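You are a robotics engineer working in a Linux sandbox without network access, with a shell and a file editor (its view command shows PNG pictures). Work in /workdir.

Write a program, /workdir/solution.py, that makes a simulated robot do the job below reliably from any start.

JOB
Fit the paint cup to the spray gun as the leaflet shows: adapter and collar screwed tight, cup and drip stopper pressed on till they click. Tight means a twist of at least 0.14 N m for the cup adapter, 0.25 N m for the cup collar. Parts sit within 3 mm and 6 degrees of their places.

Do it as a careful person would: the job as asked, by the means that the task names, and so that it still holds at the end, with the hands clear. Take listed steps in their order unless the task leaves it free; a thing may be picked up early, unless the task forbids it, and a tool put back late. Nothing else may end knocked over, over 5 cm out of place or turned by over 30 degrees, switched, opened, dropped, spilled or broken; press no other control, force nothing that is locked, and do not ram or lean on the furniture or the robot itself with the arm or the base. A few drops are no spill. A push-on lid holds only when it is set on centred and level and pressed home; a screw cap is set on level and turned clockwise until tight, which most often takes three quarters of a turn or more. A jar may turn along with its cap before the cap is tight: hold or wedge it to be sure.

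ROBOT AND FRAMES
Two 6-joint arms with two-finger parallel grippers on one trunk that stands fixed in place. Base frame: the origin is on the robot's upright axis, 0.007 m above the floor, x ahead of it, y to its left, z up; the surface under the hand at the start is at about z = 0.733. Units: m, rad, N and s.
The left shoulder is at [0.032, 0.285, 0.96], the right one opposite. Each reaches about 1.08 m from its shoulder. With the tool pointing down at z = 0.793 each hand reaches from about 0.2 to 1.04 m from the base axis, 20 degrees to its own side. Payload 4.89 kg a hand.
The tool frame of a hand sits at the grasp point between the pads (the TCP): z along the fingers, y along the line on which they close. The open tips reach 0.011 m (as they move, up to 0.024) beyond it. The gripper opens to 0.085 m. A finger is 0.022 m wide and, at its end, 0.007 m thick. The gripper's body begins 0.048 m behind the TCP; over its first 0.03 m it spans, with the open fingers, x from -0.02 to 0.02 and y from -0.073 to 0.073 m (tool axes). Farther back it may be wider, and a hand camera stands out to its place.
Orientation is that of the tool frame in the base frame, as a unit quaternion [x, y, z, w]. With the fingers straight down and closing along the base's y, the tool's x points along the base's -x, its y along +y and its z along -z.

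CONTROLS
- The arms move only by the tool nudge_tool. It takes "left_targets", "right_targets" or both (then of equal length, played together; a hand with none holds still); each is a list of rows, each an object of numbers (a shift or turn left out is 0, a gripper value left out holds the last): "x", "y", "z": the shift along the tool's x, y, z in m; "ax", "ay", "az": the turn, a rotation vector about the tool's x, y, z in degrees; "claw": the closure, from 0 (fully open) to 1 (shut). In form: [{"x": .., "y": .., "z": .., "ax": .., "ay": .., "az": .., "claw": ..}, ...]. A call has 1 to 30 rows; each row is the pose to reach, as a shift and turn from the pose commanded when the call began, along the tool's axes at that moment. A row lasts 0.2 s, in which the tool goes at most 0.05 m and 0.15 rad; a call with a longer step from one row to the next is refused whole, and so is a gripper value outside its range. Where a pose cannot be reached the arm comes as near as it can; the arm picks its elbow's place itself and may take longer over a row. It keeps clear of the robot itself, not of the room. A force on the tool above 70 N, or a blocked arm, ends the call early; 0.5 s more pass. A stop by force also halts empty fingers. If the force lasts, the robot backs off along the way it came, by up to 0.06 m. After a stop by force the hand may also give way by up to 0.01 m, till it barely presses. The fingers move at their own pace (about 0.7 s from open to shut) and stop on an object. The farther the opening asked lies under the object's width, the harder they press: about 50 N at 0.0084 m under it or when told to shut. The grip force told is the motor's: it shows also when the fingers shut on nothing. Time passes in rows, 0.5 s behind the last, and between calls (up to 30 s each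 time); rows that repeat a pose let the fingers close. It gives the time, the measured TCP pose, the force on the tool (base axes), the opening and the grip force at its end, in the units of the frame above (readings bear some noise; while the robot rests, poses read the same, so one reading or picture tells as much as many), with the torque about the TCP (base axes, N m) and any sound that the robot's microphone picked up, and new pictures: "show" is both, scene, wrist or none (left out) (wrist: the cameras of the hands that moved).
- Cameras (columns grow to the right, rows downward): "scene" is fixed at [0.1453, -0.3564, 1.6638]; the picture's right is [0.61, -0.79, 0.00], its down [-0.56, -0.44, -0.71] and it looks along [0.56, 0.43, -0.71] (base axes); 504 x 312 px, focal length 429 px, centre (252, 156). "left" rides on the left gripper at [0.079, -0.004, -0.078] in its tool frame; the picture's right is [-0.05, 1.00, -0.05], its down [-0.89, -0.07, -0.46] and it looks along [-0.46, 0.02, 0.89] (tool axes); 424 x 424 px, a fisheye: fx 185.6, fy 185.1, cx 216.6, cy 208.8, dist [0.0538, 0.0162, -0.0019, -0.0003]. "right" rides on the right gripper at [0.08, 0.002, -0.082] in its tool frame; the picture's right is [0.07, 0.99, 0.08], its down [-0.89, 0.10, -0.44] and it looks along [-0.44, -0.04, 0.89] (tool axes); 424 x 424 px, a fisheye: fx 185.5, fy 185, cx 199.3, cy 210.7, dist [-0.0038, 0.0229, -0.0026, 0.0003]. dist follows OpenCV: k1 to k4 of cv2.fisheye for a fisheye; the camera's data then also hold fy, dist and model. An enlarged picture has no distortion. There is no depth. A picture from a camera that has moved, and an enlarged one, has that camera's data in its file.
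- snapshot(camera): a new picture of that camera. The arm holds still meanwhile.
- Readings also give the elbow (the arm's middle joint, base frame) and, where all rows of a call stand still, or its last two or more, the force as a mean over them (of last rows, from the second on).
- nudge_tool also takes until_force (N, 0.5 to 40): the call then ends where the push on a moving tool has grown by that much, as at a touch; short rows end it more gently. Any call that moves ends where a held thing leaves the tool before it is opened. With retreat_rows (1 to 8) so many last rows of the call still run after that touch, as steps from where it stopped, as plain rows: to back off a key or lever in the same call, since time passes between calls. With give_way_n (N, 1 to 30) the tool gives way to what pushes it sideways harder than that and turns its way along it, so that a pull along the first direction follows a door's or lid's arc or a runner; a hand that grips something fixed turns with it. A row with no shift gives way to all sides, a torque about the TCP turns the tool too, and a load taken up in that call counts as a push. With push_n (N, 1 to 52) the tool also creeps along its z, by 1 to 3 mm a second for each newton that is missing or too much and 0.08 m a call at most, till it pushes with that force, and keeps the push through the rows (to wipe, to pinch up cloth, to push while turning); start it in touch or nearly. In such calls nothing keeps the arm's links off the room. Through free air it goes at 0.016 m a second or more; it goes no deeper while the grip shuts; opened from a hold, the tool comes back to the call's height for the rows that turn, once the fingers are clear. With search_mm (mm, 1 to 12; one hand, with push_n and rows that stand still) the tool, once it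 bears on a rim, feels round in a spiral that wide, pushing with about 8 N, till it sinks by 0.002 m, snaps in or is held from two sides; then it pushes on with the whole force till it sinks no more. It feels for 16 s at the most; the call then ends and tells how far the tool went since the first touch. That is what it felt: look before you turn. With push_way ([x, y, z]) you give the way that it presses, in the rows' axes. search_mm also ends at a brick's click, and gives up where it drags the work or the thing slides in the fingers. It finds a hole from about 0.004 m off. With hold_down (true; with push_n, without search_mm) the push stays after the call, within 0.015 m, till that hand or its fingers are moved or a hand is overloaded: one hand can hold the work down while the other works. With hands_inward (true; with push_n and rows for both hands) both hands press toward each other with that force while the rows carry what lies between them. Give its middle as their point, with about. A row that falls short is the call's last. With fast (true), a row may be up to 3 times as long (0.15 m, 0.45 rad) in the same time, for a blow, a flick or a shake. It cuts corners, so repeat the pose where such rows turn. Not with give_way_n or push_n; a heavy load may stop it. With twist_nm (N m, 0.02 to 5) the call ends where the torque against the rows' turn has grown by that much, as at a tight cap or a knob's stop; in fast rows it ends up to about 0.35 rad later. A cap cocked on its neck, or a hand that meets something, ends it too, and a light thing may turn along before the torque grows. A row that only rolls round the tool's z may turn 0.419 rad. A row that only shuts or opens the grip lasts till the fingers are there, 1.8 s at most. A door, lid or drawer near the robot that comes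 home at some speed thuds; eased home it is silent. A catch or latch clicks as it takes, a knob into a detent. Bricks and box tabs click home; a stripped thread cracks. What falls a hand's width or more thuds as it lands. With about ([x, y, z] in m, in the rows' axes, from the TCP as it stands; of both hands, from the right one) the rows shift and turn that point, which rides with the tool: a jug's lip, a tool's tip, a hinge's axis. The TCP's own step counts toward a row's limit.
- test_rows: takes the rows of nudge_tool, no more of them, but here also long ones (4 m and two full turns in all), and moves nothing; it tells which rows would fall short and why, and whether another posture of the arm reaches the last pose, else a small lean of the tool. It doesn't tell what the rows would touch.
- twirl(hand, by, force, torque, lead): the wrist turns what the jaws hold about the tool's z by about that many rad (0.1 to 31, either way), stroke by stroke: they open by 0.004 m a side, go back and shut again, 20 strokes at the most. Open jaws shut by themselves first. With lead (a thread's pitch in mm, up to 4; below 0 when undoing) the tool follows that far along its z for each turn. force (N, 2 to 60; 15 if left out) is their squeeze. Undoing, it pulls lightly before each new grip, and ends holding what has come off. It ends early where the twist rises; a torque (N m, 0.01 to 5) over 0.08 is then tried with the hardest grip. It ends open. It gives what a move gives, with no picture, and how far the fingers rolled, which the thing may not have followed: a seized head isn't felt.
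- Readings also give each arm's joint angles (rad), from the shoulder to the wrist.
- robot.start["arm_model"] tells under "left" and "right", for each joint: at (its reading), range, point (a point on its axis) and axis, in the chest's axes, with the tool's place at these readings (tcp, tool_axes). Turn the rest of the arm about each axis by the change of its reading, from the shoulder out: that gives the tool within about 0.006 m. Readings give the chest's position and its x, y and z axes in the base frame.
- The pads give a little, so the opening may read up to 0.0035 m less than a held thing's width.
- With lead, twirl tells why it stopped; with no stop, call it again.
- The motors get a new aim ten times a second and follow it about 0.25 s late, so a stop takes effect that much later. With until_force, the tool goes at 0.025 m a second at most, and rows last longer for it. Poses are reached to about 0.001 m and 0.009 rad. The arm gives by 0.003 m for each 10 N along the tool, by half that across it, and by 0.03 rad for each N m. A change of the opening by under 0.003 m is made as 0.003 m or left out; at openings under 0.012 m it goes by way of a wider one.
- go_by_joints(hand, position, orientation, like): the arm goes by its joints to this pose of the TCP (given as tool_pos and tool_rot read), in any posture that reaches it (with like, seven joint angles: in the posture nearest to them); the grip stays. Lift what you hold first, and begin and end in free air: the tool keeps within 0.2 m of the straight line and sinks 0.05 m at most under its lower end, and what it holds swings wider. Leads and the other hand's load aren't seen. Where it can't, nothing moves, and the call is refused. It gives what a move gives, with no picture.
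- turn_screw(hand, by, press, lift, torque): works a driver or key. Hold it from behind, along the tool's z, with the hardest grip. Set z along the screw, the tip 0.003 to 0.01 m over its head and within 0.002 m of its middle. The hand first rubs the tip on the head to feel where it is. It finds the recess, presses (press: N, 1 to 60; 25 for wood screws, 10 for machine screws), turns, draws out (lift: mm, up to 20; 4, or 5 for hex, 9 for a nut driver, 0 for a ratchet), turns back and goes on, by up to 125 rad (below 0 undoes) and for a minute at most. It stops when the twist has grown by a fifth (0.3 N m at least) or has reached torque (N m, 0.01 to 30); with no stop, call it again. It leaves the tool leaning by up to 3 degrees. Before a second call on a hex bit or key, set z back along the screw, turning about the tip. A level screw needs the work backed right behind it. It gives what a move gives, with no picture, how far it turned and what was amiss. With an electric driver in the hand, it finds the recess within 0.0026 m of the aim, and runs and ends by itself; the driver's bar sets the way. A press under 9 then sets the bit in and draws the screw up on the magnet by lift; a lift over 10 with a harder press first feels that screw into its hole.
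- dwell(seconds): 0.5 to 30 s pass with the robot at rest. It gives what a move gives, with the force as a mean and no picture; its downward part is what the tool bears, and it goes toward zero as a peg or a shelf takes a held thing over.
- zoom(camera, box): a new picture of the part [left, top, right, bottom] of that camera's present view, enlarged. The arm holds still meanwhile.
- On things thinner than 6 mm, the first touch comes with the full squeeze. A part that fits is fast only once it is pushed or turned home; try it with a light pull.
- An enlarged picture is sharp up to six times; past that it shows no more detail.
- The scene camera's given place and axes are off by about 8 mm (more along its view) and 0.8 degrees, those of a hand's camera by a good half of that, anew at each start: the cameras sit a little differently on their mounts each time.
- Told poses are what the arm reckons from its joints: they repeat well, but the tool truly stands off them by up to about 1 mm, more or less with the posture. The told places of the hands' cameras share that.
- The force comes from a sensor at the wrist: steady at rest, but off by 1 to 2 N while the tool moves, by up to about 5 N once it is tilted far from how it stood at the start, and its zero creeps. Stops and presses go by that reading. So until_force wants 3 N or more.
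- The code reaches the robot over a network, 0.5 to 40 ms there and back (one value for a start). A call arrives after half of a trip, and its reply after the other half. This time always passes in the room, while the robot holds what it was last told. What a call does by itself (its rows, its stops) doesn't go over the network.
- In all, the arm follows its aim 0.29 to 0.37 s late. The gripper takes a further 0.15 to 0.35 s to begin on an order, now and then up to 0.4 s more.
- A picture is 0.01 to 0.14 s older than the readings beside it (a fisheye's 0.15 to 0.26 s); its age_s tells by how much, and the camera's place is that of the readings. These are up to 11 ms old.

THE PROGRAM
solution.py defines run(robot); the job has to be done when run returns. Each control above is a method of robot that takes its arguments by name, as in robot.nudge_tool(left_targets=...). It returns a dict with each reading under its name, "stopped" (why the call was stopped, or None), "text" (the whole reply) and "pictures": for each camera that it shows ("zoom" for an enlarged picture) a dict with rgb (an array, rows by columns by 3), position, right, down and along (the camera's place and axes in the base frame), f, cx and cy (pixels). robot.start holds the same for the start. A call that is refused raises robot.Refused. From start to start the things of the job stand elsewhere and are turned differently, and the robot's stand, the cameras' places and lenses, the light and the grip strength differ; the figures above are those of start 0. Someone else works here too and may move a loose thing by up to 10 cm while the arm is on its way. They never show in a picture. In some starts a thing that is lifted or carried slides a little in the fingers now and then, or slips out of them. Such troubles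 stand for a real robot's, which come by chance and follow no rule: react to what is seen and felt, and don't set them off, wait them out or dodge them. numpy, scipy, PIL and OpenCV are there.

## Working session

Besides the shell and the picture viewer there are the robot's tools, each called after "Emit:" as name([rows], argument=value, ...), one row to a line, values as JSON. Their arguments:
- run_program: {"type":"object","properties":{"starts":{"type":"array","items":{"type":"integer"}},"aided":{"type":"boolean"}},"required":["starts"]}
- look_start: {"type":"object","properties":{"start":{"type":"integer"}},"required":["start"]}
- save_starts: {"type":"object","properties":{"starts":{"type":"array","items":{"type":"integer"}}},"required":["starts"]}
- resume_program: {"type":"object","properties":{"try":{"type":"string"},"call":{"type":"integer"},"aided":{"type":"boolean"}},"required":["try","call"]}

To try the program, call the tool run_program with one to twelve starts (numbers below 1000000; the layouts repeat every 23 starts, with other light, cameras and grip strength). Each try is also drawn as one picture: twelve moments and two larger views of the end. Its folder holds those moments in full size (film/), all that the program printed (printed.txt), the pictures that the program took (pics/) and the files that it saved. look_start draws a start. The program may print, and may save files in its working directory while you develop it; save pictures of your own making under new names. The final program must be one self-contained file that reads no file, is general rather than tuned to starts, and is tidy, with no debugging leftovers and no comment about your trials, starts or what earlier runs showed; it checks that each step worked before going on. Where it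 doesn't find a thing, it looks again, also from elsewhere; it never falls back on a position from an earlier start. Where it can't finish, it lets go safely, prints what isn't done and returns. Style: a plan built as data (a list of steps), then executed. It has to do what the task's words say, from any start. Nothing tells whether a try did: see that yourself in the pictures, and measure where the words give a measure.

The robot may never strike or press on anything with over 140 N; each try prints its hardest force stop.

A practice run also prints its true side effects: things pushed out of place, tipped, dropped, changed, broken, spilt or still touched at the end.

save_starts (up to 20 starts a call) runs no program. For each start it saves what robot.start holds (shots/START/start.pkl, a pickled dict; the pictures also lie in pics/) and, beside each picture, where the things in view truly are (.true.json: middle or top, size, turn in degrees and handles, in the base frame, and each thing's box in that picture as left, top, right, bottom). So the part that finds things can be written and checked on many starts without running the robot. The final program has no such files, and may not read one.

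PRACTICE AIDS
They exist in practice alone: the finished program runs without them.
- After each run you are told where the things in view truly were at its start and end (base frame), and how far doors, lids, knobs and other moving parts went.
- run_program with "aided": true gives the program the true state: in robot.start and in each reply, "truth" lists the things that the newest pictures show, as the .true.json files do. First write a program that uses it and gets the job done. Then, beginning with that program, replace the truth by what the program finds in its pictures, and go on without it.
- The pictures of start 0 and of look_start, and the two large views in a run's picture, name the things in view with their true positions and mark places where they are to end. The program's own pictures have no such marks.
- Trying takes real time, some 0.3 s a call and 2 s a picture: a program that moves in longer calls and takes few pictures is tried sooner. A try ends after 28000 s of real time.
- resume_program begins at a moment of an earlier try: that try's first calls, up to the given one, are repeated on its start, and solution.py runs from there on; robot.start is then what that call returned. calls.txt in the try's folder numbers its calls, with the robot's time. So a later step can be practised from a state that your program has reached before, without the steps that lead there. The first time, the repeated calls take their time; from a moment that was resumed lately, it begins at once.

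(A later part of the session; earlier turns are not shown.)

Emit:
run_program(starts=[66,67,68,70,72,73,74,75,76,77,78,79], aided=true)

```text
start 66: the program ran to its end; ended at 819 s after 416 calls; force stops 0; side effects: none; picture: runs/041_start66/film.png
truly, at the start (base frame, m): cup sieve middle [0.748, -0.012, 0.758], turned 174.0 degrees; cup lid middle [0.754, 0.095, 0.761], turned -165.0 degrees; cup adapter middle [0.852, 0.319, 0.76], turned 151.0 degrees; paint cup middle [0.689, 0.28, 0.77], turned 135.0 degrees; cup collar middle [0.874, -0.091, 0.759], turned 7.0 degrees; drip stopper middle [0.811, 0.388, 0.754], turned 23.0 degrees; cup holder middle [0.759, 0.434, 0.755], turned -92.0 degrees
truly, at the end (base frame, m): cup sieve middle [0.842, 0.184, 0.947], turned -155.0 degrees; cup lid middle [0.841, 0.184, 0.965], turned -151.0 degrees; cup adapter middle [0.841, 0.184, 0.874], turned 7.0 degrees; paint cup middle [0.841, 0.184, 0.913], turned 163.0 degrees; cup collar middle [0.841, 0.184, 0.951], turned -168.0 degrees; drip stopper middle [0.841, 0.184, 0.982], turned -74.0 degrees
Done: the cup is fitted.

start 67: the program ran to its end; ended at 808 s after 477 calls; force stops 0; side effects: none; picture: runs/041_start67/film.png
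truly, at the start (base frame, m): cup sieve middle [0.579, -0.519, 0.761], turned 84.0 degrees; cup lid middle [0.65, -0.698, 0.764], turned -7.0 degrees; cup adapter middle [0.906, -0.322, 0.763], turned -70.0 degrees; paint cup middle [0.682, -0.223, 0.774], turned 148.0 degrees; cup collar middle [0.619, -0.369, 0.762], turned 87.0 degrees
truly, at the end (base frame, m): cup sieve middle [0.779, -0.38, 0.97], turned 114.0 degrees; cup lid middle [0.779, -0.38, 0.991], turned 22.0 degrees; cup adapter middle [0.779, -0.38, 0.89], turned 67.0 degrees; paint cup middle [0.779, -0.38, 0.933], turned -76.0 degrees; cup collar middle [0.779, -0.38, 0.975], turned 53.0 degrees; drip stopper middle [0.779, -0.38, 1.009], turned 163.0 degrees
Done: the cup is fitted.

start 68: the program ran to its end; ended at 963 s after 509 calls; force stops 0; side effects: none; picture: runs/041_start68/film.png
truly, at the start (base frame, m): cup sieve middle [0.767, -0.443, 0.746], turned 89.0 degrees; cup lid middle [0.715, 0.023, 0.749], turned -120.0 degrees; cup adapter middle [0.793, -0.072, 0.748], turned -37.0 degrees; paint cup middle [0.894, -0.661, 0.758], turned 113.0 degrees; cup collar middle [0.759, -0.532, 0.747], turned -76.0 degrees; drip stopper middle [0.896, -0.4, 0.747], turned -171.0 degrees
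truly, at the end (base frame, m): cup sieve middle [0.892, -0.293, 0.936], turned 132.0 degrees; cup lid middle [0.892, -0.294, 0.955], turned -152.0 degrees; cup adapter middle [0.892, -0.293, 0.863], turned 5.0 degrees; paint cup middle [0.892, -0.293, 0.902], turned 178.0 degrees; cup collar middle [0.892, -0.293, 0.94], turned 83.0 degrees; drip stopper middle [0.892, -0.294, 0.972], turned 93.0 degrees
Setback: the right hand did not get there: stopped in row 4 (right hand): the held thing left the tool
Done: the cup is fitted.

start 70: the program ran to its end; ended at 816 s after 438 calls; force stops 0; side effects: none; picture: runs/041_start70/film.png
truly, at the start (base frame, m): inlet strainer middle [0.973, -0.29, 0.759], turned -49.0 degrees; cup sieve middle [0.801, -0.394, 0.755], turned 116.0 degrees; cup lid middle [0.976, 0.078, 0.759], turned 65.0 degrees; cup adapter middle [0.664, -0.359, 0.757], turned 55.0 degrees; paint cup middle [0.884, -0.309, 0.768], turned 50.0 degrees; cup collar middle [0.599, -0.43, 0.756], turned -104.0 degrees; drip stopper middle [0.725, -0.182, 0.751], turned -61.0 degrees
truly, at the end (base frame, m): cup sieve middle [0.82, -0.233, 0.956], turned -109.0 degrees; cup lid middle [0.82, -0.233, 0.975], turned 32.0 degrees; cup adapter middle [0.82, -0.233, 0.879], turned -93.0 degrees; paint cup middle [0.82, -0.233, 0.92], turned -152.0 degrees; cup collar middle [0.82, -0.233, 0.96], turned 26.0 degrees; drip stopper middle [0.82, -0.233, 0.993], turned -166.0 degrees
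Done: the cup is fitted.

start 72: the program ran to its end; ended at 849 s after 426 calls; force stops 0; side effects: none; picture: runs/041_start72/film.png
truly, at the start (base frame, m): inlet strainer middle [0.76, -0.012, 0.746], turned -47.0 degrees; cup sieve middle [0.957, -0.081, 0.742], turned 45.0 degrees; cup lid middle [0.717, -0.337, 0.746], turned 28.0 degrees; cup adapter middle [0.982, 0.062, 0.744], turned -59.0 degrees; paint cup middle [0.685, -0.098, 0.755], turned -36.0 degrees; cup collar middle [0.888, -0.369, 0.743], turned 30.0 degrees; drip stopper middle [0.78, 0.047, 0.738], turned 93.0 degrees
truly, at the end (base frame, m): cup sieve middle [0.869, -0.183, 0.941], turned 59.0 degrees; cup lid middle [0.869, -0.183, 0.96], turned 40.0 degrees; cup adapter middle [0.869, -0.183, 0.865], turned 126.0 degrees; paint cup middle [0.869, -0.183, 0.905], turned 150.0 degrees; cup collar middle [0.869, -0.183, 0.945], turned 4.0 degrees; drip stopper middle [0.869, -0.183, 0.978], turned 135.0 degrees
Setback: the cup collar is no longer where it was
Done: the cup is fitted.

start 73: the program ran to its end; ended at 715 s after 390 calls; force stops 0; side effects: none; picture: runs/041_start73/film.png
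truly, at the start (base frame, m): inlet strainer middle [0.889, -0.17, 0.747], turned -169.0 degrees; cup sieve middle [0.71, -0.4, 0.744], turned 136.0 degrees; cup lid middle [0.625, -0.271, 0.747], turned 44.0 degrees; cup adapter middle [0.738, -0.007, 0.746], turned -135.0 degrees; paint cup middle [0.927, -0.11, 0.756], turned 14.0 degrees; cup collar middle [0.682, -0.517, 0.745], turned 84.0 degrees; drip stopper middle [0.782, -0.405, 0.74], turned -81.0 degrees
truly, at the end (base frame, m): cup sieve middle [0.804, -0.243, 0.938], turned 146.0 degrees; cup lid middle [0.804, -0.243, 0.957], turned 54.0 degrees; cup adapter middle [0.804, -0.243, 0.863], turned 101.0 degrees; paint cup middle [0.804, -0.243, 0.903], turned -136.0 degrees; cup collar middle [0.804, -0.243, 0.943], turned 164.0 degrees; drip stopper middle [0.804, -0.243, 0.974], turned 171.0 degrees
Done: the cup is fitted.

start 74: the program ran to its end; ended at 842 s after 410 calls; force stops 0; side effects: none; picture: runs/041_start74/film.png
truly, at the start (base frame, m): inlet strainer middle [0.728, 0.149, 0.763], turned -161.0 degrees; cup sieve middle [0.84, -0.264, 0.76], turned -161.0 degrees; cup lid middle [0.704, -0.395, 0.763], turned 19.0 degrees; cup adapter middle [0.931, 0.062, 0.761], turned 107.0 degrees; paint cup middle [0.768, 0.031, 0.772], turned 138.0 degrees; cup collar middle [0.669, -0.038, 0.76], turned 37.0 degrees; drip stopper middle [0.744, -0.202, 0.756], turned -110.0 degrees; cup holder middle [0.863, 0.055, 0.772], turned -89.0 degrees
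truly, at the end (base frame, m): cup sieve middle [0.871, -0.11, 0.951], turned 138.0 degrees; cup lid middle [0.871, -0.11, 0.97], turned 48.0 degrees; cup adapter middle [0.871, -0.11, 0.878], turned 32.0 degrees; paint cup middle [0.871, -0.11, 0.917], turned -164.0 degrees; cup collar middle [0.871, -0.11, 0.956], turned -50.0 degrees; drip stopper middle [0.871, -0.11, 0.987], turned -165.0 degrees
Setback: the cup adapter is no longer where it was
Done: the cup is fitted.

start 75: the program ran to its end; ended at 813 s after 387 calls; force stops 0; side effects: none; picture: runs/041_start75/film.png
truly, at the start (base frame, m): inlet strainer middle [0.781, -0.02, 0.752], turned -140.0 degrees; cup sieve middle [0.922, 0.046, 0.748], turned 20.0 degrees; cup lid middle [0.75, -0.16, 0.752], turned -85.0 degrees; cup adapter middle [0.682, 0.445, 0.75], turned 72.0 degrees; paint cup middle [0.704, 0.304, 0.761], turned -28.0 degrees; cup collar middle [0.703, 0.169, 0.749], turned -94.0 degrees
truly, at the end (base frame, m): inlet strainer middle [0.852, 0.187, 0.877], turned 161.0 degrees; cup lid middle [0.852, 0.187, 0.974], turned -157.0 degrees; cup adapter middle [0.852, 0.187, 0.875], turned -47.0 degrees; paint cup middle [0.852, 0.187, 0.917], turned -166.0 degrees; cup collar middle [0.852, 0.187, 0.958], turned 107.0 degrees; drip stopper middle [0.852, 0.187, 0.992], turned -135.0 degrees
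Done: the cup is fitted.

start 76: the program ran to its end; ended at 987 s after 518 calls; force stops 0; side effects: none; picture: runs/041_start76/film.png
truly, at the start (base frame, m): inlet strainer middle [0.779, 0.055, 0.762], turned -147.0 degrees; cup sieve middle [0.739, -0.036, 0.757], turned -33.0 degrees; cup lid middle [0.901, -0.253, 0.761], turned 176.0 degrees; cup adapter middle [0.649, -0.077, 0.759], turned -45.0 degrees; paint cup middle [0.77, 0.245, 0.771], turned 86.0 degrees; cup collar middle [0.73, -0.138, 0.758], turned 22.0 degrees
truly, at the end (base frame, m): cup sieve middle [0.854, -0.042, 0.971], turned -46.0 degrees; cup lid middle [0.854, -0.042, 0.992], turned 164.0 degrees; cup adapter middle [0.854, -0.042, 0.889], turned 64.0 degrees; paint cup middle [0.854, -0.042, 0.933], turned 157.0 degrees; cup collar middle [0.854, -0.042, 0.976], turned -101.0 degrees; drip stopper middle [0.854, -0.042, 1.011], turned -141.0 degrees
Setback: the right hand did not get there: stopped in row 13 (right hand): the held thing left the tool
Setback: the cup lid is no longer where it was
Done: the cup is fitted.

start 77: the program ran to its end; ended at 862 s after 481 calls; force stops 0; side effects: none; picture: runs/041_start77/film.png
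truly, at the start (base frame, m): cup sieve middle [0.662, -0.071, 0.75], turned 87.0 degrees; cup lid middle [0.705, -0.201, 0.753], turned 53.0 degrees; cup adapter middle [0.936, -0.026, 0.752], turned 47.0 degrees; paint cup middle [0.769, 0.285, 0.763], turned -177.0 degrees; cup collar middle [0.963, -0.334, 0.751], turned 100.0 degrees
truly, at the end (base frame, m): cup sieve middle [0.854, -0.09, 0.951], turned 72.0 degrees; cup lid middle [0.854, -0.09, 0.971], turned 66.0 degrees; cup adapter middle [0.854, -0.09, 0.874], turned 179.0 degrees; paint cup middle [0.854, -0.09, 0.915], turned -166.0 degrees; cup collar middle [0.854, -0.09, 0.956], turned 128.0 degrees; drip stopper middle [0.854, -0.09, 0.989], turned 150.0 degrees
Done: the cup is fitted.

start 78: the program ran to its end; ended at 756 s after 401 calls; force stops 0; side effects: none; picture: runs/041_start78/film.png
truly, at the start (base frame, m): inlet strainer middle [0.925, 0.204, 0.749], turned -34.0 degrees; cup sieve middle [0.733, -0.052, 0.745], turned -86.0 degrees; cup lid middle [0.643, 0.168, 0.748], turned -24.0 degrees; cup adapter middle [0.713, 0.158, 0.747], turned -82.0 degrees; paint cup middle [0.697, 0.056, 0.757], turned 107.0 degrees; cup collar middle [0.845, -0.266, 0.746], turned -179.0 degrees; drip stopper middle [0.784, 0.132, 0.741], turned 18.0 degrees
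truly, at the end (base frame, m): cup sieve middle [0.837, 0.031, 0.933], turned -72.0 degrees; cup lid middle [0.837, 0.032, 0.951], turned -25.0 degrees; cup adapter middle [0.837, 0.031, 0.861], turned 118.0 degrees; paint cup middle [0.837, 0.031, 0.899], turned 166.0 degrees; cup collar middle [0.837, 0.031, 0.937], turned -15.0 degrees; drip stopper middle [0.837, 0.032, 0.968], turned 166.0 degrees
Done: the cup is fitted.

start 79: the program ran to its end; ended at 1557 s after 860 calls; force stops 0; side effects: none; picture: runs/041_start79/film.png
truly, at the start (base frame, m): inlet strainer middle [0.869, -0.218, 0.754], turned -116.0 degrees; cup sieve middle [0.687, -0.456, 0.75], turned 47.0 degrees; cup lid middle [0.773, -0.351, 0.754], turned 7.0 degrees; cup adapter middle [0.967, -0.216, 0.752], turned 151.0 degrees; paint cup middle [0.817, -0.148, 0.764], turned -109.0 degrees; cup collar middle [0.79, -0.456, 0.751], turned 58.0 degrees; drip stopper middle [0.826, 0.0, 0.746], turned 3.0 degrees
truly, at the end (base frame, m): inlet strainer middle [0.895, -0.313, 0.883], turned 18.0 degrees; cup sieve middle [0.725, -0.191, 0.75], turned -174.0 degrees; cup lid middle [0.725, -0.191, 0.757], turned 119.0 degrees; cup adapter middle [0.895, -0.313, 0.88], turned 9.0 degrees; paint cup middle [0.895, -0.313, 0.923], turned 166.0 degrees; cup collar middle [0.79, -0.456, 0.751], turned 58.0 degrees; drip stopper middle [0.826, 0.0, 0.746], turned 3.0 degrees
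Setback: the cup adapter is no longer where it was
Setback: the right hand did not get there: stopped in row 6 (right hand): the held thing left the tool
Setback: the right hand did not get there: stopped in row 17 (right hand): the held thing left the tool
Setback: the cup sieve is no longer in its seat
Setback: the cup sieve is not to be found
Setback: the cup sieve is not to be found
Setback: the cup sieve is not to be found
Setback: the cup sieve is not to be found
Setback: the cup sieve is not to be found
Setback: the cup sieve is not to be found
Setback: the cup sieve is not to be found
Setback: the cup sieve is not to be found
Setback: the cup sieve is not to be found
Setback: the cup sieve is not to be found
Setback: the cup sieve is not to be found
Setback: the cup sieve is not to be found
Not done: put the sieve into the cup; put the lid on; set the collar on the cup; screw the collar tight; set the drip stopper into the lid; press the drip stopper in till it clicks
```

```bash
cd /workdir; grep -v -E "rival|perch|twist|stroke|trimmed|candidate" runs/041_start79/log.txt | cut -c1-220 | head -150
```

```text
   0.0 c0 v-1 STEP find the gun and the parts
  27.6 c19 v11    pad score 0.5531 0.9375
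  27.6 c19 v11    pads [ 0.41 -0.04 -0.12] [0.28 5.13 7.4 ] 0.05548
  27.6 c19 v11    cal 73 54 [53 64 65 51 62 66] med 0.259 [ 0.61  0.02 -0.16] [0.14 5.45 7.28] z 0.7376 0.00032 0.07481
  27.6 c19 v11    cal 68 55 [50 58 59 48 58 55] med 0.24 [ 0.61  0.02 -0.16] [0.13 5.44 7.28] z 0.7375 0.0008 0.07209
  64.2 c47 v29    pad score 0.5625 0.9375
  64.2 c47 v29    pads [-0.14 -0.28  0.25] [-2.23 -4.5   8.01] 0.1076
  64.2 c47 v29    cal 83 71 [79 76 82 76 81 74] med 0.294 [-0.39 -0.2   0.17] [-2.45 -4.88  8.21] z 0.7376 0.00028 0.1039
  64.2 c47 v29    cal 79 75 [78 72 77 73 78 73] med 0.275 [-0.39 -0.23  0.2 ] [-2.38 -4.88  8.21] z 0.7376 0.0003 0.1037
  72.7 c56 v35    gun 2.094 [ 0.8914 -0.3128  0.8672] 82
  72.7 c56 v35 loose <strainer [ 869.8 -217.5  737.6] ax [0. 0. 1.] x1.082> <adapter [ 964.9 -216.3  737.6] ax [0. 0. 1.] x1.082> <cup [ 825.7 -107.3  764. ] ax [-0.174 -0.985  0.   ] x1.082> <sieve [ 686.8 -455.8  737.6
  88.6 c62 v38 inlet right <inlet [ 895.5 -313.2  866. ] ax [0. 0. 1.] x1.045> 0.7959 [ 0.0557 -0.6603 -0.3378]
 115.9 c70 v41 inlet left <inlet [ 896.1 -312.7  866.2] ax [0. 0. 1.] x1.053> 0.4757 [ 0.6972 -0.1947 -0.0851]
 115.9 c70 v41 size 1.08 bench 0.7376
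 115.9 c70 v41 STEP put the strainer into the inlet
 135.1 c76 v43 located <strainer [ 869.2 -217.7  737.6] ax [0. 0. 1.] x1.079> 
 135.1 c76 v43   seat [ -26.3236   95.4367 -128.7734] 0.0001146 
 135.1 c76 v43 carry 0.549 right None pick (h 120 lean -15 roll 0) place (h 255 lean -15 roll 0) seat <strainer [10.3 -0.  39.6] ax [-0.259  0.    -0.966] x1.079>
 139.0 c78 v44   there 1 [ 0.0329 -0.1041  0.    ] 
 141.9 c80 v45   there 0.9818 [-0.4722 -0.1115  0.    ] 
 145.3 c82 v45    route [0.2, 0.2] [0.0202 0.0371] [ 87 -22   9] [ 85 -20  11] [ 84 -27  25] [ 90 -31  22]
 151.6 c84 v46   load 0.9508 [ 0.1439  0.3126 -0.0462] 0.8311 0.9508 prior  seen 
 155.2 c86 v46   at [ 0.1609  0.448  10.0965] proud 10.1
 157.1 c87 v46   at [-0.1391  0.448   0.3965] proud 0.3965
 161.5 c91 v47   seat [ 0.329  -0.094   0.5283] 0.02594 
 161.5 c91 v47 STEP set the adapter on the inlet
 168.2 c95 v49 located <adapter [ 966.9 -216.4  737.4] ax [0. 0. 1.] x1.081> 
 168.2 c95 v49   seat [  71.4002   96.8221 -133.304 ] 0.0001146 
 168.2 c95 v49 carry 0.8987 right None pick (h 120 lean -25 roll 0) place (h 240 lean -25 roll 0) seat <adapter [ 9.8 -0.  25.8] ax [-0.423  0.    -0.906] x1.081>
 173.8 c97 v50   there 0.09314 [-0.7513  0.244   0.    ] 
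 173.8 c97 v50 PRINT Setback: the cup adapter is no longer where it was
 177.3 c99 v50 STEP set the adapter on the inlet
 184.6 c103 v52 located <adapter [ 997.8 -260.3  737.6] ax [0. 0. 1.] x1.081> 
 184.6 c103 v52   seat [ 102.3104   52.8356 -133.0988] 0.0001146 
 192.8 c107 v54   seat [ 0.3244  0.1384 -0.0507] 0.4246 
 192.8 c107 v54 carry 2.562 right None pick (h 150 lean -15 roll 0) place (h 270 lean -15 roll 0) seat <adapter [ 6.8 -0.  26.1] ax [-0.259  0.    -0.966] x1.081>
 197.1 c109 v55   there 0.6583 [ 0.0186 -0.2705 -0.    ] 
 200.0 c111 v56   there 0.5854 [-0.7546  0.0164  0.    ] 
 203.7 c113 v56   ! stopped in row 6 (right hand): the held thing left the tool; the commanded pose is now the measured one
 203.7 c113 v56 PRINT Setback: the right hand did not get there: stopped in row 6 (right hand): the held thing left the tool
 207.1 c115 v56 STEP set the adapter on the inlet
 249.4 c144 v72 loose <adapter [ 981.  -237.1  749.9] ax [0.766 0.643 0.   ] x1.080> <cup [ 824.9 -107.   764. ] ax [-0.174 -0.985  0.   ] x1.080> <sieve [ 687.  -455.6  737.6] ax [0. 0. 1.] x1.080> <lid [ 773.8 -349.6  
 271.4 c149 v74 located <adapter [ 985.7 -239.2  750.1] ax [ 0.818  0.575 -0.017] x1.090> 
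 271.4 c149 v74   seat [ 102.0371   82.2563 -135.1334] 90.98 
 282.3 c153 v76   seat [0.2421 0.1007 0.4704] 0.1928 
 282.3 c153 v76 carry 19.75 right Grip(width=np.float64(22.996557404780493), low=0.0, high=0.0, floor=-inf) pick (h 308 lean 46 roll -0) place (h 109 lean 0 roll -3) <adapter [ 723.7 -212.8  757.9] ax [-0.955 -0.298  0. 
 296.0 c156 v77   there 0.6231 [-0.6549  0.0961  0.    ] 
 298.9 c158 v78   there 0.7302 [0.3243 0.057  0.    ] 
 302.3 c160 v78    route [0.2, 0.2] [0.0162 0.0285] [ 99 -22   8] [ 95 -14  11] [ 70 -20  12] [ 71 -21   9]
 311.8 c163 v79   load 0.4933 [ 0.9231 -3.2559 -3.6761] 0.001513 0.3571 prior  seen 
 359.4 c195 v95 loose <adapter [ 716.8 -232.4  737.6] ax [0. 0. 1.] x1.080> <cup [ 825.2 -107.   764. ] ax [-0.174 -0.985  0.   ] x1.080> <sieve [ 686.8 -456.2  737.6] ax [0. 0. 1.] x1.080> <lid [ 773.9 -351.3  737.6] ax
 377.6 c199 v97 located <adapter [ 730.  -228.8  750.1] ax [-0.952 -0.305 -0.012] x1.079> 
 377.6 c199 v97   seat [-179.1513   80.0141 -135.0995] 90.68 
 385.8 c203 v99   seat [ 0.3723  0.1049 -0.1365] 1.021 
 385.8 c203 v99 carry 1.568 right None pick (h 198 lean -16 roll 1) place (h 315 lean 75 roll -0) seat <adapter [-13.4   0.   20.1] ax [ 0.966 -0.    -0.259] x1.079>
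 389.8 c205 v100   there 0.6505 [0.084  0.0061 0.    ] 
 392.7 c207 v101   there 0.5628 [-0.2815  0.0161 -0.    ] 
 396.7 c209 v101    route [0.2, 0.2] [0.0182 0.0187] [ 71 -23   8] [ 73 -20  16] [ 86 -27  23] [ 88 -30  20]
 410.0 c212 v102   load 0.5704 [-0.3675  0.5599  0.0744] 1.137 0.5704 prior  seen 
 415.0 c214 v102   at [ 0.2637 -0.5493 -0.6085] proud -0.6085
 415.0 c214 v102   at [ 0.2637 -0.5493 -0.6085] proud -0.6085
 418.4 c217 v103   seat [-0.0731  0.1204 -0.3724] 0.1772 
 418.4 c217 v103 STEP screw the adapter tight
 418.4 c217 v103 screwing 2.609 right (h 312 lean -15 roll 0) 18 False
 590.8 c316 v103   tighten 0.2383 20 zero after 0.03548
 595.8 c319 v104   seat [ 0.1315 -0.0881  0.0584] 0.1266 
 595.8 c319 v104 STEP set the cup on the adapter
 603.6 c323 v106 located <cup [ 830.5 -109.4  764.4] ax [-0.325 -0.946 -0.017] x1.077> 
 603.6 c323 v106   seat [ -78.1207  165.5624 -160.5621] 90.96 
 603.6 c323 v106 carry 0.2405 right None pick (h 71 lean 1 roll -0) place (h 165 lean -90 roll 0) seat <cup [53.5  0.  12.2] ax [-1.  0. -0.] x1.077>
 611.2 c325 v107   there 0.9536 [-0.229   0.1042  0.    ] 
 614.1 c327 v108   there 0.887 [-0.0364  0.0267  0.    ] 
 617.7 c329 v108    route [0.2, 0.2] [0.0277 0.0314] [ 81 -16   9] [ 83 -16  11] [ 92 -21  28] [ 88 -31  25]
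 623.9 c331 v109   load 0.4792 [-0.1067 -0.0491  0.4336] 0.4801 0.4792 prior  seen 
 628.0 c333 v109   at [-0.2981  0.206   8.041 ] proud 8.041
 629.7 c334 v109   at [-0.0892  0.2385  0.541 ] proud 0.541
 642.2 c341 v112   seat [ 0.0394  0.067  -0.2571] 0.105 
 642.2 c341 v112 STEP press the cup on till it clicks
 642.2 c341 v112 press 0.3283 right (h 165 lean -80 roll 0)
 648.6 c343 v112   touch [-0.4049  0.1847  2.2877]
 649.7 c344 v112     bear [ 0.94 -0.21  5.5 ] -0.3 [ 0.7309 -0.2162 -2.7   ]
 650.8 c345 v112     bear [ 0.24 -0.21 11.4 ] -0.4 [ 0.2719 -0.1477 -5.6   ]
 651.8 c346 v112     bear [ 0.64 -0.11 15.8 ] -0.7 [ 0.6079 -0.2792 -8.3   ]
 652.9 c347 v112     bear [ 0.64 -0.31 20.9 ] -1.1 [  1.1039  -0.1957 -10.9   ]
 654.0 c348 v112   ! heard: snap
 654.0 c348 v112     bear [ 0.34 -0.91 25.  ] -2.1 [  1.1999  -0.2422 -12.9   ]
 659.7 c351 v113   seat [-0.0049  0.0311 -0.4375] 0.3692 
 659.7 c351 v113 STEP put the sieve into the cup
 666.9 c355 v115 located <sieve [ 687.  -455.7  737.6] ax [0. 0. 1.] x1.078> (true [ 0.  -0.3  0.3] tilt 0/0)
 666.9 c355 v115   seat [-208.5333 -142.5109 -211.2011] 0.0001146 (true [-208.5 -142.8 -210.9] tilt 0/0)
 666.9 c355 v115 carry 1.067 right None pick (h 165 lean 0 roll 0) place (h 180 lean 0 roll 0) seat <sieve [ 0.   0.  35.7] ax [ 0.  0. -1.] x1.078>
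 672.6 c357 v116   there 0.8728 [ 0.305 -0.192 -0.   ] (true [-0.3 -0.1  0.3] tilt 0/0)
 675.5 c359 v117   there 0.7312 [-0.3279  0.1098 -0.    ] (true [ 0.1 -0.2  0.3] tilt 0/0)
 679.1 c361 v117    route [0.2, 0.2] [0.0257 0.031 ] [ 69 -46   9] [ 73 -45  11] [ 86 -39  33] [ 90 -31  30]
 683.6 c363 v118   load 0.7068 [ 0.3875 -0.1737 -0.4261] 0.1353 0.7068 prior  seen 
 688.0 c365 v118   at [-0.2482 -0.0272  0.4139] proud 0.4139
 688.0 c365 v118   at [-0.2482 -0.0272  0.4139] proud 0.4139
 691.4 c368 v119   seat [ 0.3431 -0.0464 -0.7847] 0.1157 
 691.4 c368 v119 STEP put the lid on
 699.1 c372 v121 located <lid [ 773.2 -350.8  737.2] ax [0. 0. 1.] x1.078> 
 699.1 c372 v121   seat [-122.2635  -37.651  -228.6193] 0.0001146 
 699.1 c372 v121 carry 1.037 right None pick (h 165 lean 0 roll 0) place (h 180 lean 0 roll 0) seat <lid [ 0.  -0.  34.3] ax [ 0.  0. -1.] x1.078>
 703.9 c374 v122   there 0.9503 [-0.272  -0.2303 -0.    ] 
 706.8 c376 v123   there 0.9067 [ 0.0834  0.2648 -0.    ] 
 710.4 c378 v123    route [0.2, 0.2] [0.0234 0.0397] [ 77 -35   8] [ 77 -35  11] [ 77 -35  34] [ 90 -31  31]
 714.6 c379 v123   ! stopped in row 17 (right hand): the held thing left the tool; the commanded pose is now the measured one
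 714.6 c379 v123 PRINT Setback: the right hand did not get there: stopped in row 17 (right hand): the held thing left the tool
 717.2 c381 v123 STEP put the lid on
 723.9 c385 v125 located <lid [ 895.2 -313.4  989.1] ax [ 0.178  0.237 -0.955] x1.080> (true [-0.  -0.4 -0.9] tilt 162/163)
 723.9 c385 v125   seat [ 2.5394  3.584  -7.929 ] 162.8 (true [ 2.5  3.2 -8.8] tilt 162/0)
 723.9 c385 v125 carry 16.51 right Grip(width=48.4, low=7.9, high=9.9, floor=-inf) pick (h 78 lean -30 roll 8) place (h 199 lean -2 roll 0) <lid [ 740.3 -183.5  774.6] ax [-0.644 -0.224 -0.731] x1.080> <lid [-8.8  0.   4
 732.0 c387 v126   there 0.5824 [-0.6185 -0.2713  0.    ] 
 735.0 c389 v127   there 0.303 [0.1528 0.2116 0.    ] 
 742.4 c391 v127    route [0.2, 0.2] [0.0303 0.0309] [ 90 -30  30] [ 88 -23  30] [ 80 -20  12] [ 73 -19   9]
 748.2 c393 v128   load 0.2405 [ 3.2169  1.0127 -0.2982] 0.4549 0.1781 prior  seen 
 761.4 c401 v130 located <lid [ 725.4 -191.2  773.5] ax [ 0.006 -0.    -1.   ] x1.079> 
 761.4 c401 v130   seat [-169.9563  121.9853 -224.2587] 179.6 
 772.4 c405 v132 PRINT Setback: the cup sieve is no longer in its seat
 772.4 c405 v132 STEP put the sieve into the cup
 824.9 c437 v150 loose <sieve [ 895.5 -313.2  948.8] ax [0. 0. 1.] x1.080> <lid [ 727.  -192.   769.6] ax [ 0.  0. -1.] x1.080> <collar [ 788.1 -455.   763.9] ax [ 0.  0. -1.] x1.080> <stopper [824.6   0.1 758. ] ax [ 0.
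 835.4 c441 v152 PRINT Setback: the cup sieve is not to be found
 835.4 c441 v152 STEP put the sieve into the cup
 893.0 c477 v172 loose <sieve [ 895.5 -313.2  948.8] ax [0. 0. 1.] x1.080> <lid [ 726.7 -191.9  769.6] ax [ 0.  0. -1.] x1.080> <collar [ 788.7 -456.5  763.9] ax [ 0.  0. -1.] x1.080> <stopper [824.8  -0.1 758. ] ax [ 0.
 904.0 c481 v174 PRINT Setback: the cup sieve is not to be found
 904.0 c481 v174 STEP put the sieve into the cup
 963.1 c519 v194 loose <sieve [ 895.5 -313.2  948.8] ax [0. 0. 1.] x1.080> <lid [ 724.8 -191.5  769.6] ax [ 0.  0. -1.] x1.080> <collar [ 789.1 -457.4  763.9] ax [ 0.  0. -1.] x1.080> <stopper [836.6   0.1 745.7] ax [-1.
 974.6 c523 v196 PRINT Setback: the cup sieve is not to be found
 974.6 c523 v196 STEP put the sieve into the cup
1027.4 c555 v214 loose <sieve [ 895.5 -313.2  948.8] ax [0. 0. 1.] x1.080> <lid [ 725.  -191.7  769.6] ax [ 0.  0. -1.] x1.080> <collar [ 788.6 -456.9  763.9] ax [ 0.  0. -1.] x1.080> <stopper [836.6   0.1 745.7] ax [-1.
1040.2 c559 v216 PRINT Setback: the cup sieve is not to be found
1040.2 c559 v216 STEP put the sieve into the cup
1100.0 c595 v236 loose <sieve [ 895.5 -313.2  948.8] ax [0. 0. 1.] x1.080> <lid [ 725.4 -191.4  769.6] ax [ 0.  0. -1.] x1.080> <collar [ 789.5 -456.1  763.9] ax [ 0.  0. -1.] x1.080> <stopper [836.3  -0.  745.7] ax [-1.
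1110.6 c599 v238 PRINT Setback: the cup sieve is not to be found
1110.6 c599 v238 STEP put the sieve into the cup
1165.3 c633 v258 loose <sieve [ 895.5 -313.2  948.8] ax [0. 0. 1.] x1.080> <lid [ 727.2 -191.3  769.6] ax [ 0.  0. -1.] x1.080> <collar [ 789.2 -455.9  763.9] ax [ 0.  0. -1.] x1.080> <stopper [836.8   0.5 745.7] ax [-1.
1176.0 c637 v260 PRINT Setback: the cup sieve is not to be found
1176.0 c637 v260 STEP put the sieve into the cup
1224.9 c667 v278 loose <sieve [ 895.5 -313.2  948.8] ax [0. 0. 1.] x1.080> <lid [ 725.3 -191.   769.6] ax [ 0.  0. -1.] x1.080> <collar [ 788.9 -457.1  763.9] ax [ 0.  0. -1.] x1.080> <stopper [824.6  -0.3 758. ] ax [ 0.
1236.0 c671 v280 PRINT Setback: the cup sieve is not to be found
1236.0 c671 v280 STEP put the sieve into the cup
1292.0 c706 v300 loose <sieve [ 895.5 -313.2  948.8] ax [0. 0. 1.] x1.080> <lid [ 723.2 -185.5  766.6] ax [ 0.341 -0.591 -0.731] x1.080> <collar [ 789.2 -456.1  763.9] ax [ 0.  0. -1.] x1.080> <stopper [836.8   0.4 745.7
1302.8 c710 v302 PRINT Setback: the cup sieve is not to be found
1302.8 c710 v302 STEP put the sieve into the cup
1356.9 c744 v322 loose <sieve [ 895.5 -313.2  948.8] ax [0. 0. 1.] x1.080> <lid [ 726.8 -185.5  766.6] ax [-0.118 -0.672 -0.731] x1.080> <collar [ 788.2 -457.4  763.9] ax [ 0.  0. -1.] x1.080> <stopper [824.5   0.5 758. 
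1366.9 c748 v324 PRINT Setback: the cup sieve is not to be found
1366.9 c748 v324 STEP put the sieve into the cup
1414.2 c778 v342 loose <sieve [ 895.5 -313.2  948.8] ax [0. 0. 1.] x1.080> <lid [ 727.6 -191.8  769.6] ax [ 0.  0. -1.] x1.080> <collar [ 789.1 -456.4  763.9] ax [ 0.  0. -1.] x1.080> <stopper [824.3   0.1 758. ] ax [ 0.
1424.1 c782 v344 PRINT Setback: the cup sieve is not to be found
1424.1 c782 v344 STEP put the sieve into the cup
1475.6 c817 v364 loose <sieve [ 895.5 -313.2  948.8] ax [0. 0. 1.] x1.080> <lid [ 726.6 -192.1  769.6] ax [ 0.  0. -1.] x1.080> <collar [ 790.4 -456.8  763.9] ax [ 0.  0. -1.] x1.080> <stopper [836.5   0.4 745.7] ax [-1.
```

```bash
cd /workdir; wc -l dev/*.py; cat dev/i_job.py
```

```text
   163 dev/a_geom.py
   287 dev/b_view.py
    64 dev/base.py
   267 dev/c_parts.py
   183 dev/d_hand.py
   105 dev/e_room.py
   203 dev/f_find.py
   187 dev/g_cell.py
   196 dev/h_plan.py
   368 dev/i_job.py
    85 dev/off.py
    60 dev/x_collect.py
    49 dev/x_exp.py
    59 dev/x_log.py
  2276 total


# ---------------------------------------------------------------- handling the parts

FIRM, HARD = 5 * MM, 10 * MM  # how far under a part's width the fingers are driven


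def open_round(hand, body):
    hand.set_gap(body.width + LEEWAY)


def holds(hand, body):
    return -4 * MM < hand.gap - body.width < 2 * MM


def close_on(hand, body, squeeze):
    hand.set_gap(max(body.width - squeeze, 0))
    if not holds(hand, body):
        note('   gap', hand.gap, body.width)  #DBG
        raise Setback(f"the fingers did not close on the {body.shape.name}")


def close_view(hand, body):
    return [hand.look(body.middle, body.extent + 0.014)]


def still_there(cell, hand, body):
    """The part as the hand's camera sees it now, unless the gun or another part hides it."""
    views = close_view(hand, body)
    if cdist(np.linspace(views[0].eye, body.middle, 30)[:-6], cell.known_points(body.shape)).min() < 4 * MM:
        note('  hidden')  #DBG
        return body
    seen, support = fit(body, views, freedoms(2 * MM * ALONG_BENCH, [0.05 * UP], 0.01))
    note('  there', support, (seen.middle - body.middle) / MM, truth_of(hand, seen))  #DBG
    if support < 0.2 or norm(seen.middle - body.middle) > 4 * MM:
        raise Setback(f"the {body.shape.name} is no longer where it was")
    return replace(seen, size=body.size)


def pick_up(cell, hand, body, pose):
    cell.travel(hand, shifted(pose, HOVER), body.width + LEEWAY)
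    seen = still_there(cell, hand, body)
    pose = shifted(pose, (seen.middle - body.middle) * [1, 1, 0])
    if hand.feel(pose):
        note('  touched', (hand.pose - pose)[:3, 3] / MM)  #DBG
        if hand.pose[2, 3] > pose[2, 3] + 2 * MM:
            tips = [(0, side * (hand.gap / 2 + 4 * MM), tip_reach(hand.gap)) for side in (-1, 1)]
            cell.clutter = np.r_[cell.clutter, apply(hand.pose, tips)]
            raise Setback(f"the fingers met something over the {body.shape.name}")
        hand.move(shifted(hand.aim, (tip_reach(body.width) - tip_reach(hand.gap) + MM) * UP))
    load = still_there(cell, hand, seen).moved(inverse(hand.pose))
    if body.grip.high:
        close_on(hand, body, HARD)
        hand.load = replace(load, foot=load.foot * [1, 0, 1], axis=unit(load.axis * [1, 0, 1]))  # the pads centre it
    else:
        hand.set_gap(0)
        hand.load = replace(load, makeshift=Grip(max(hand.gap / MM, 6) / body.size))
    del cell.loose[body.shape]
    hand.move(shifted(hand.aim, HOVER), 0.012)
    check_grip(hand)


def check_grip(hand):
    if not holds(hand, hand.load):
        raise Setback(f"the {hand.load.shape.name} has slipped out of the fingers")


def look_at_load(hand):
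    """See whether the part has slid in the fingers, and if so, where to."""
    check_grip(hand)
    x, y, z = hand.pose[:3, :3].T
    held = hand.held
    views, free = close_view(hand, held), freedoms([MM * x, 0.3 * MM * y, MM * z], [0.05 * y], 0.005)
    fits = [fit(held, views, free)]
    if fits[0][1] < 0.7:
        slides = [3.5 * MM * (i * x + j * z) for i in range(-3, 4) for j in range(-1, 4)]
        fits += [fit(replace(held, foot=held.foot + slide), views, free) for slide in slides if slide[2] < 2 * MM]
    seen, support = max(fits, key=lambda result: result[1] - 10 * norm(result[0].middle - held.middle))
    note('  load', support, (seen.foot - held.foot) / MM, angle(seen.axis, held.axis) / DEG, fits[0][1], 'prior', truth_of(hand, held), 'seen', truth_of(hand, seen))  #DBG
    if support > 0.35 and max(norm(seen.foot - held.foot), norm(seen.top - held.top)) > 1.5 * MM:
        hand.load = replace(seen, size=held.size).moved(inverse(hand.pose))


def aligned(pose, load, target):
    """The pose, changed by as little as puts the held part on the target."""
    held = load.moved(pose)
    turn = unit(np.cross(held.axis, target.axis)) * angle(held.axis, target.axis)
    return shifted(turned(pose, turn, held.foot), target.foot - held.foot)


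def let_go(cell, hand):
    hand.ease_off()
    body, hand.load = hand.held, None
    cell.loose[body.shape] = body
    open_round(hand, body)
    hand.move(shifted(hand.aim, HOVER), 0.012)


def put_down(cell, hand, pose, place):
    cell.travel(hand, shifted(pose, HOVER))
    look_at_load(hand)
    pose = aligned(pose, hand.load, place)
    hand.move(shifted(pose, HOVER / 2))
    hand.feel(shifted(pose, -20 * MM * UP))
    let_go(cell, hand)


def lower_onto(cell, hand, pose, seat):
    """Lower the held part into its seat, feeling round for the way in wherever it lands on a rim."""
    def proud():
        check_grip(hand)
        note('  at', (hand.held.foot - seat.foot) / MM, 'proud', (hand.held.foot - seat.foot)[2] / MM)  #DBG
        return (hand.held.foot - seat.foot)[2]

    cell.travel(hand, shifted(pose, HOVER))
    hand.clicked = cell.other(hand).clicked = False
    for _ in range(3):
        look_at_load(hand)
        pose = aligned(pose, hand.load, seat)
        hand.move(shifted(pose, 0.6 * HOVER))
        deep = shifted(pose, -8 * MM * UP)
        if hand.feel(deep, step=0.003):
            if proud() > 1.5 * MM:  # it may only have brushed a rim
                hand.feel(deep, step=0.003)
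            before, now = math.inf, proud()
            while 1.5 * MM < now < before - 1.5 * MM:
                hand.search()
                before, now = now, proud()
            if now < 2.5 * MM:
                return
        hand.move(shifted(pose, 0.6 * HOVER), 0.01)
    raise Setback(f"the {seat.shape.name} does not go into its seat")


def sits(body, seat):
    if body is None:
        return False
    off = body.middle - seat.middle
    note('  seat', off / MM, angle(body.axis, UP) / DEG, truth_of(0, seat))  #DBG
    return max(norm(off[:2]), off[2]) < 3 * MM and angle(body.axis, seat.axis) < 5 * DEG


def check_seat(cell, hand, seat):
    """See that a part sits in its seat: from where the hand is, and if in doubt from two more sides."""
    if not (sits(recognise_fitted(seat, close_view(hand, seat)), seat) or sits(cell.examine(seat), seat)):
        raise Setback(f"the {seat.shape.name} does not sit in its place")


def check_beneath(cell, shape):
    """See that a part which is not yet fastened has not been knocked out of its seat."""
    if not sits(cell.examine(cell.fitted[shape]), cell.fitted[shape]):
        cell.loose[shape] = cell.fitted.pop(shape)
        raise Setback(f"the {shape.name} is no longer in its seat")


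def run_down(hand, body, stroke, limit):
    """Turn a part clockwise, stroke by stroke, until it resists. Gives the angle turned."""
    total, press = 0.0, -2.5 * MM * UP
    while total < 7 * 2 * math.pi:
        close_on(hand, body, FIRM)
        hand.play([shifted(stroke[0], press)])
        stopped = hand.play([shifted(pose, press) for pose in stroke[1:]], twist_nm=limit)
        turn = norm(turn_between(stroke[0], hand.pose))
        total += turn
        note('  stroke', stopped, total / DEG, hand.reading("torque")[2], hand.force, (hand.pose - stroke[0])[2, 3] / MM)  #DBG
        open_round(hand, body)
        hand.play(stroke[:round(turn / NOTCH) + 1:2][::-1] + stroke[:1], fast=True)
        if stopped:
            return total
    raise Setback(f"the {body.shape.name} does not get tight")


def tighten(hand, body, stroke, twist):
    """Turn on in small steps until the twist is measured. Tells whether it was."""
    zero = hand.twist(body.foot, 2)
    close_on(hand, body, HARD)
    felt = 0.0
    for turn in np.arange(2.5, 36, 2.5) * DEG:
        hand.play([turned(stroke[0], -turn * UP, body.foot)])
        if (felt := hand.twist(body.foot) - zero) >= twist:
            break
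    open_round(hand, body)
    note('  tighten', felt, turn / DEG, 'zero after', hand.twist(body.foot, 2) - zero)  #DBG
    hand.move(stroke[0])
    return felt >= twist


# ---------------------------------------------------------------- the steps

def look_round(cell, _):
    cell.survey()
    gun = find_gun(cell.views, cell.grid(0.005), cell.size)
    if gun is None:
        raise Setback("the gun is not to be found")
    views = [view for view in cell.views if view.share_shown(plane_grid(gun[:3, 3], (0.025, 0.025), 0.01)) > 0.99]
    gun[:3, 3] = find_inlet(views, gun[:3, 3], cell.size)[0].top
    cell.gun, cell.size = gun, np.clip((gun[2, 3] - cell.bench) / (GUN_HEIGHT * MM), 0.85, 1.15)
    cell.gun_points = gun_points(gun, cell.bench, cell.size)
    cell.map_bench()
    for hand in cell.hands[::-1]:
        cell.measure_inlet(hand, gun[:3, 3])
    gun[:3, 3] = cell.nearer(gun[:3, 3]).inlet
    cell.size = (gun[2, 3] - cell.bench) / (GUN_HEIGHT * MM)
    cell.gun_points = gun_points(gun, cell.bench, cell.size)
    note('size', cell.size, 'bench', cell.bench)  #DBG


def set_on(cell, step):
    seat = cell.seat(step.part, step.height)
    for _ in range(4):
        body = cell.locate(seat)
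        if sits(body, seat):
            break
        if cell.setbacks and step.beneath and not cell.is_over_inlet(body):
            check_beneath(cell, step.beneath)
        hand, body, pick, place, target = plan_carry(cell, body, seat)
        pick_up(cell, hand, body, pick)
        if target is seat:
            seat = cell.seat(step.part, step.height, hand)
            lower_onto(cell, hand, place, seat)
            let_go(cell, hand)
            check_seat(cell, hand, seat)
            break
        put_down(cell, hand, place, target)
    else:
        raise Setback(f"no grasp brings the {step.part.name} to the gun")
    del cell.loose[step.part]
    cell.fitted[step.part] = seat


def press_home(cell, step):
    if cell.clicked:
        return
    body = cell.seat(step.part, step.height)
    gap = max(2 * step.part.outline[-1][0] * cell.size - 8.5, 2) * MM
    hand, pose = plan_press(cell, body, gap)
    seat = cell.seat(step.part, step.height, hand)
    pose = shifted(pose, seat.foot - body.foot)
    cell.travel(hand, shifted(pose, HOVER / 2), gap)
    if not hand.feel(shifted(pose, -6 * MM * UP), step=0.003):
        raise Setback(f"the {step.part.name} is not under the fingers")
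    note('  touch', (hand.pose - pose)[:3, 3] / MM)  #DBG
    hand.bear_down(52)
    hand.move(shifted(pose, HOVER / 2), 0.006)
    cell.face(hand, seat.middle, 180, -20, 0.2)
    if not cell.clicked:
        raise Setback(f"the {step.part.name} did not click")
    check_seat(cell, hand, seat)


def screw_tight(cell, step):
    body = cell.seat(step.part, step.height + 3)  # half way down its thread
    steadied = cell.fitted.get(step.steadied)
    hand, stroke, hold = plan_screwing(cell, body, steadied)
    stroke = [shifted(pose, hand.inlet - cell.gun[:3, 3]) for pose in stroke]
    seat, helper = cell.seat(step.part, step.height, hand), cell.other(hand)
    if steadied:
        cell.travel(helper, hold @ frame(origin=-0.06 * UP), steadied.width + 2 * LEEWAY)
        if helper.feel(hold, 8):
            raise Setback(f"the fingers met something beside the {step.steadied.name}")
        helper.set_gap(steadied.width - 2 * HARD)  # at full stretch the tips stop short of the widest place
        note('  hold', helper.gap / MM, steadied.width / MM, helper.force)  #DBG
        if helper.gap < steadied.width - 1.6 * HARD:
            raise Setback(f"the fingers did not close on the {step.steadied.name}")
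    else:
        cell.park(helper)
    cell.space(hand).travel(shifted(stroke[0], HOVER * 0.7), body.width + LEEWAY)
    if hand.feel(stroke[0]):
        raise Setback(f"the fingers met something over the {step.part.name}")
    tight = False
    for _ in range(8):
        run_down(hand, seat, stroke, 0.9 * step.twist)
        if tight := tighten(hand, seat, stroke, 1.3 * step.twist + 0.035):
            break
    hand.move(shifted(stroke[0], HOVER * 0.7), 0.012)
    if steadied:
        helper.set_gap(steadied.width + 2 * LEEWAY)
        helper.move(hold @ frame(origin=-0.06 * UP))
    if not tight:
        raise Setback(f"the {step.part.name} does not get tight")
    check_seat(cell, hand, seat)


@dataclass(frozen=True)
class Step:
    text: str
    act: object
    part: Shape = None
    height: float = 0.0  # of the part's foot over the inlet's top once the step is done, in mm at nominal size
    twist: float = 0.0  # N m
    steadied: Shape = None  # the part that the other hand keeps from turning
    beneath: Shape = None  # the part under this one, if that still lies loose in its seat


PLAN = [
    Step("find the gun and the parts", look_round),
    Step("put the strainer into the inlet", set_on, STRAINER, -10.3),
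    Step("set the adapter on the inlet", set_on, ADAPTER, -6.3, beneath=STRAINER),
    Step("screw the adapter tight", screw_tight, ADAPTER, -11.0, twist=0.14),
    Step("set the cup on the adapter", set_on, CUP, 5.8),
    Step("press the cup on till it clicks", press_home, CUP, 5.0),
    Step("put the sieve into the cup", set_on, SIEVE, 66.0),
    Step("put the lid on", set_on, LID, 81.8, beneath=SIEVE),
    Step("set the collar on the cup", set_on, COLLAR, 75.9, beneath=LID),
    Step("screw the collar tight", screw_tight, COLLAR, 69.3, twist=0.25, steadied=CUP),
    Step("set the drip stopper into the lid", set_on, STOPPER, 105.8),
    Step("press the drip stopper in till it clicks", press_home, STOPPER, 104.2),
]
TRIES = 14  # for each part


def draw_back(cell, hand):
    """Raise the hand, or draw it back along its fingers: whichever the arm can do, and gives it more room."""
    space, back = cell.space(hand), -0.06 * hand.aim[:3, 2]
    poses = [shifted(hand.aim, shift) for shift in (HOVER, (HOVER + back) / 2, back, 0 * UP)]
    poses = [pose for pose in poses if hand.arm.joints(pose) is not None][:1 if hand.load else 3]
    if poses:
        hand.move(max(poses, key=lambda pose: min(space.room_for([pose], hand.gap), 4 * MM)), 0.012)


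def recover(cell, hand):
    """After a setback, lay down what the hand holds, or open it, and draw it back."""
    if hand.load and not holds(hand, hand.load):
        cell.loose[hand.load.shape], hand.load = hand.held, None
    if hand.load:
        draw_back(cell, hand)
        space = cell.space(hand, alone=True)
        options = [(*best_place(cell, space, hand.load, place), extra, place)
                   for extra, place in resting_places(cell, hand.load.shape)]
        _, pose, _, place = min(options, key=lambda option: option[0] + option[2])
        put_down(cell, hand, pose, place)
    elif cell.space(hand).clearance(hand.joints, hand.gap) < 0.02 or hand.pose[2, 3] < cell.bench + 0.08:
        hand.ease_off()
        hand.set_gap(hand.gap + LEEWAY)
        draw_back(cell, hand)


def run(robot):
    cell = Cell(robot)

    def works(act, subject):
        try:
            act(cell, subject)
        except (Setback, robot.Refused, ValueError, cv2.error) as trouble:  # the last two: a useless picture
            if not isinstance(trouble, Setback): note(traceback.format_exc())  #DBG
            print(f"Setback: {trouble}")
            return False
        return True

    parts, done, furthest = [step.part for step in PLAN], 0, 0
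    while done < len(PLAN) and cell.setbacks < TRIES:
        step = PLAN[done]
        note('STEP', step.text)  #DBG
        if works(step.act, step):
            done += 1
            if done > furthest and step.part not in parts[done:]:
                furthest, cell.setbacks = done, 0
            continue
        cell.setbacks += 1
        for hand in cell.hands:
            any(works(recover, hand) for _ in range(2))
        if step.part in cell.fitted:  # go back, and see first whether it is still in its place
            cell.loose[step.part] = cell.fitted.pop(step.part)
        done = parts.index(step.part and PARTS[len(cell.fitted)])
    for hand in cell.hands:
        works(Cell.park, hand)
    left = "; ".join(step.text for step in PLAN[done:])
    print(f"Not done: {left}" if left else "Done: the cup is fitted.")
```

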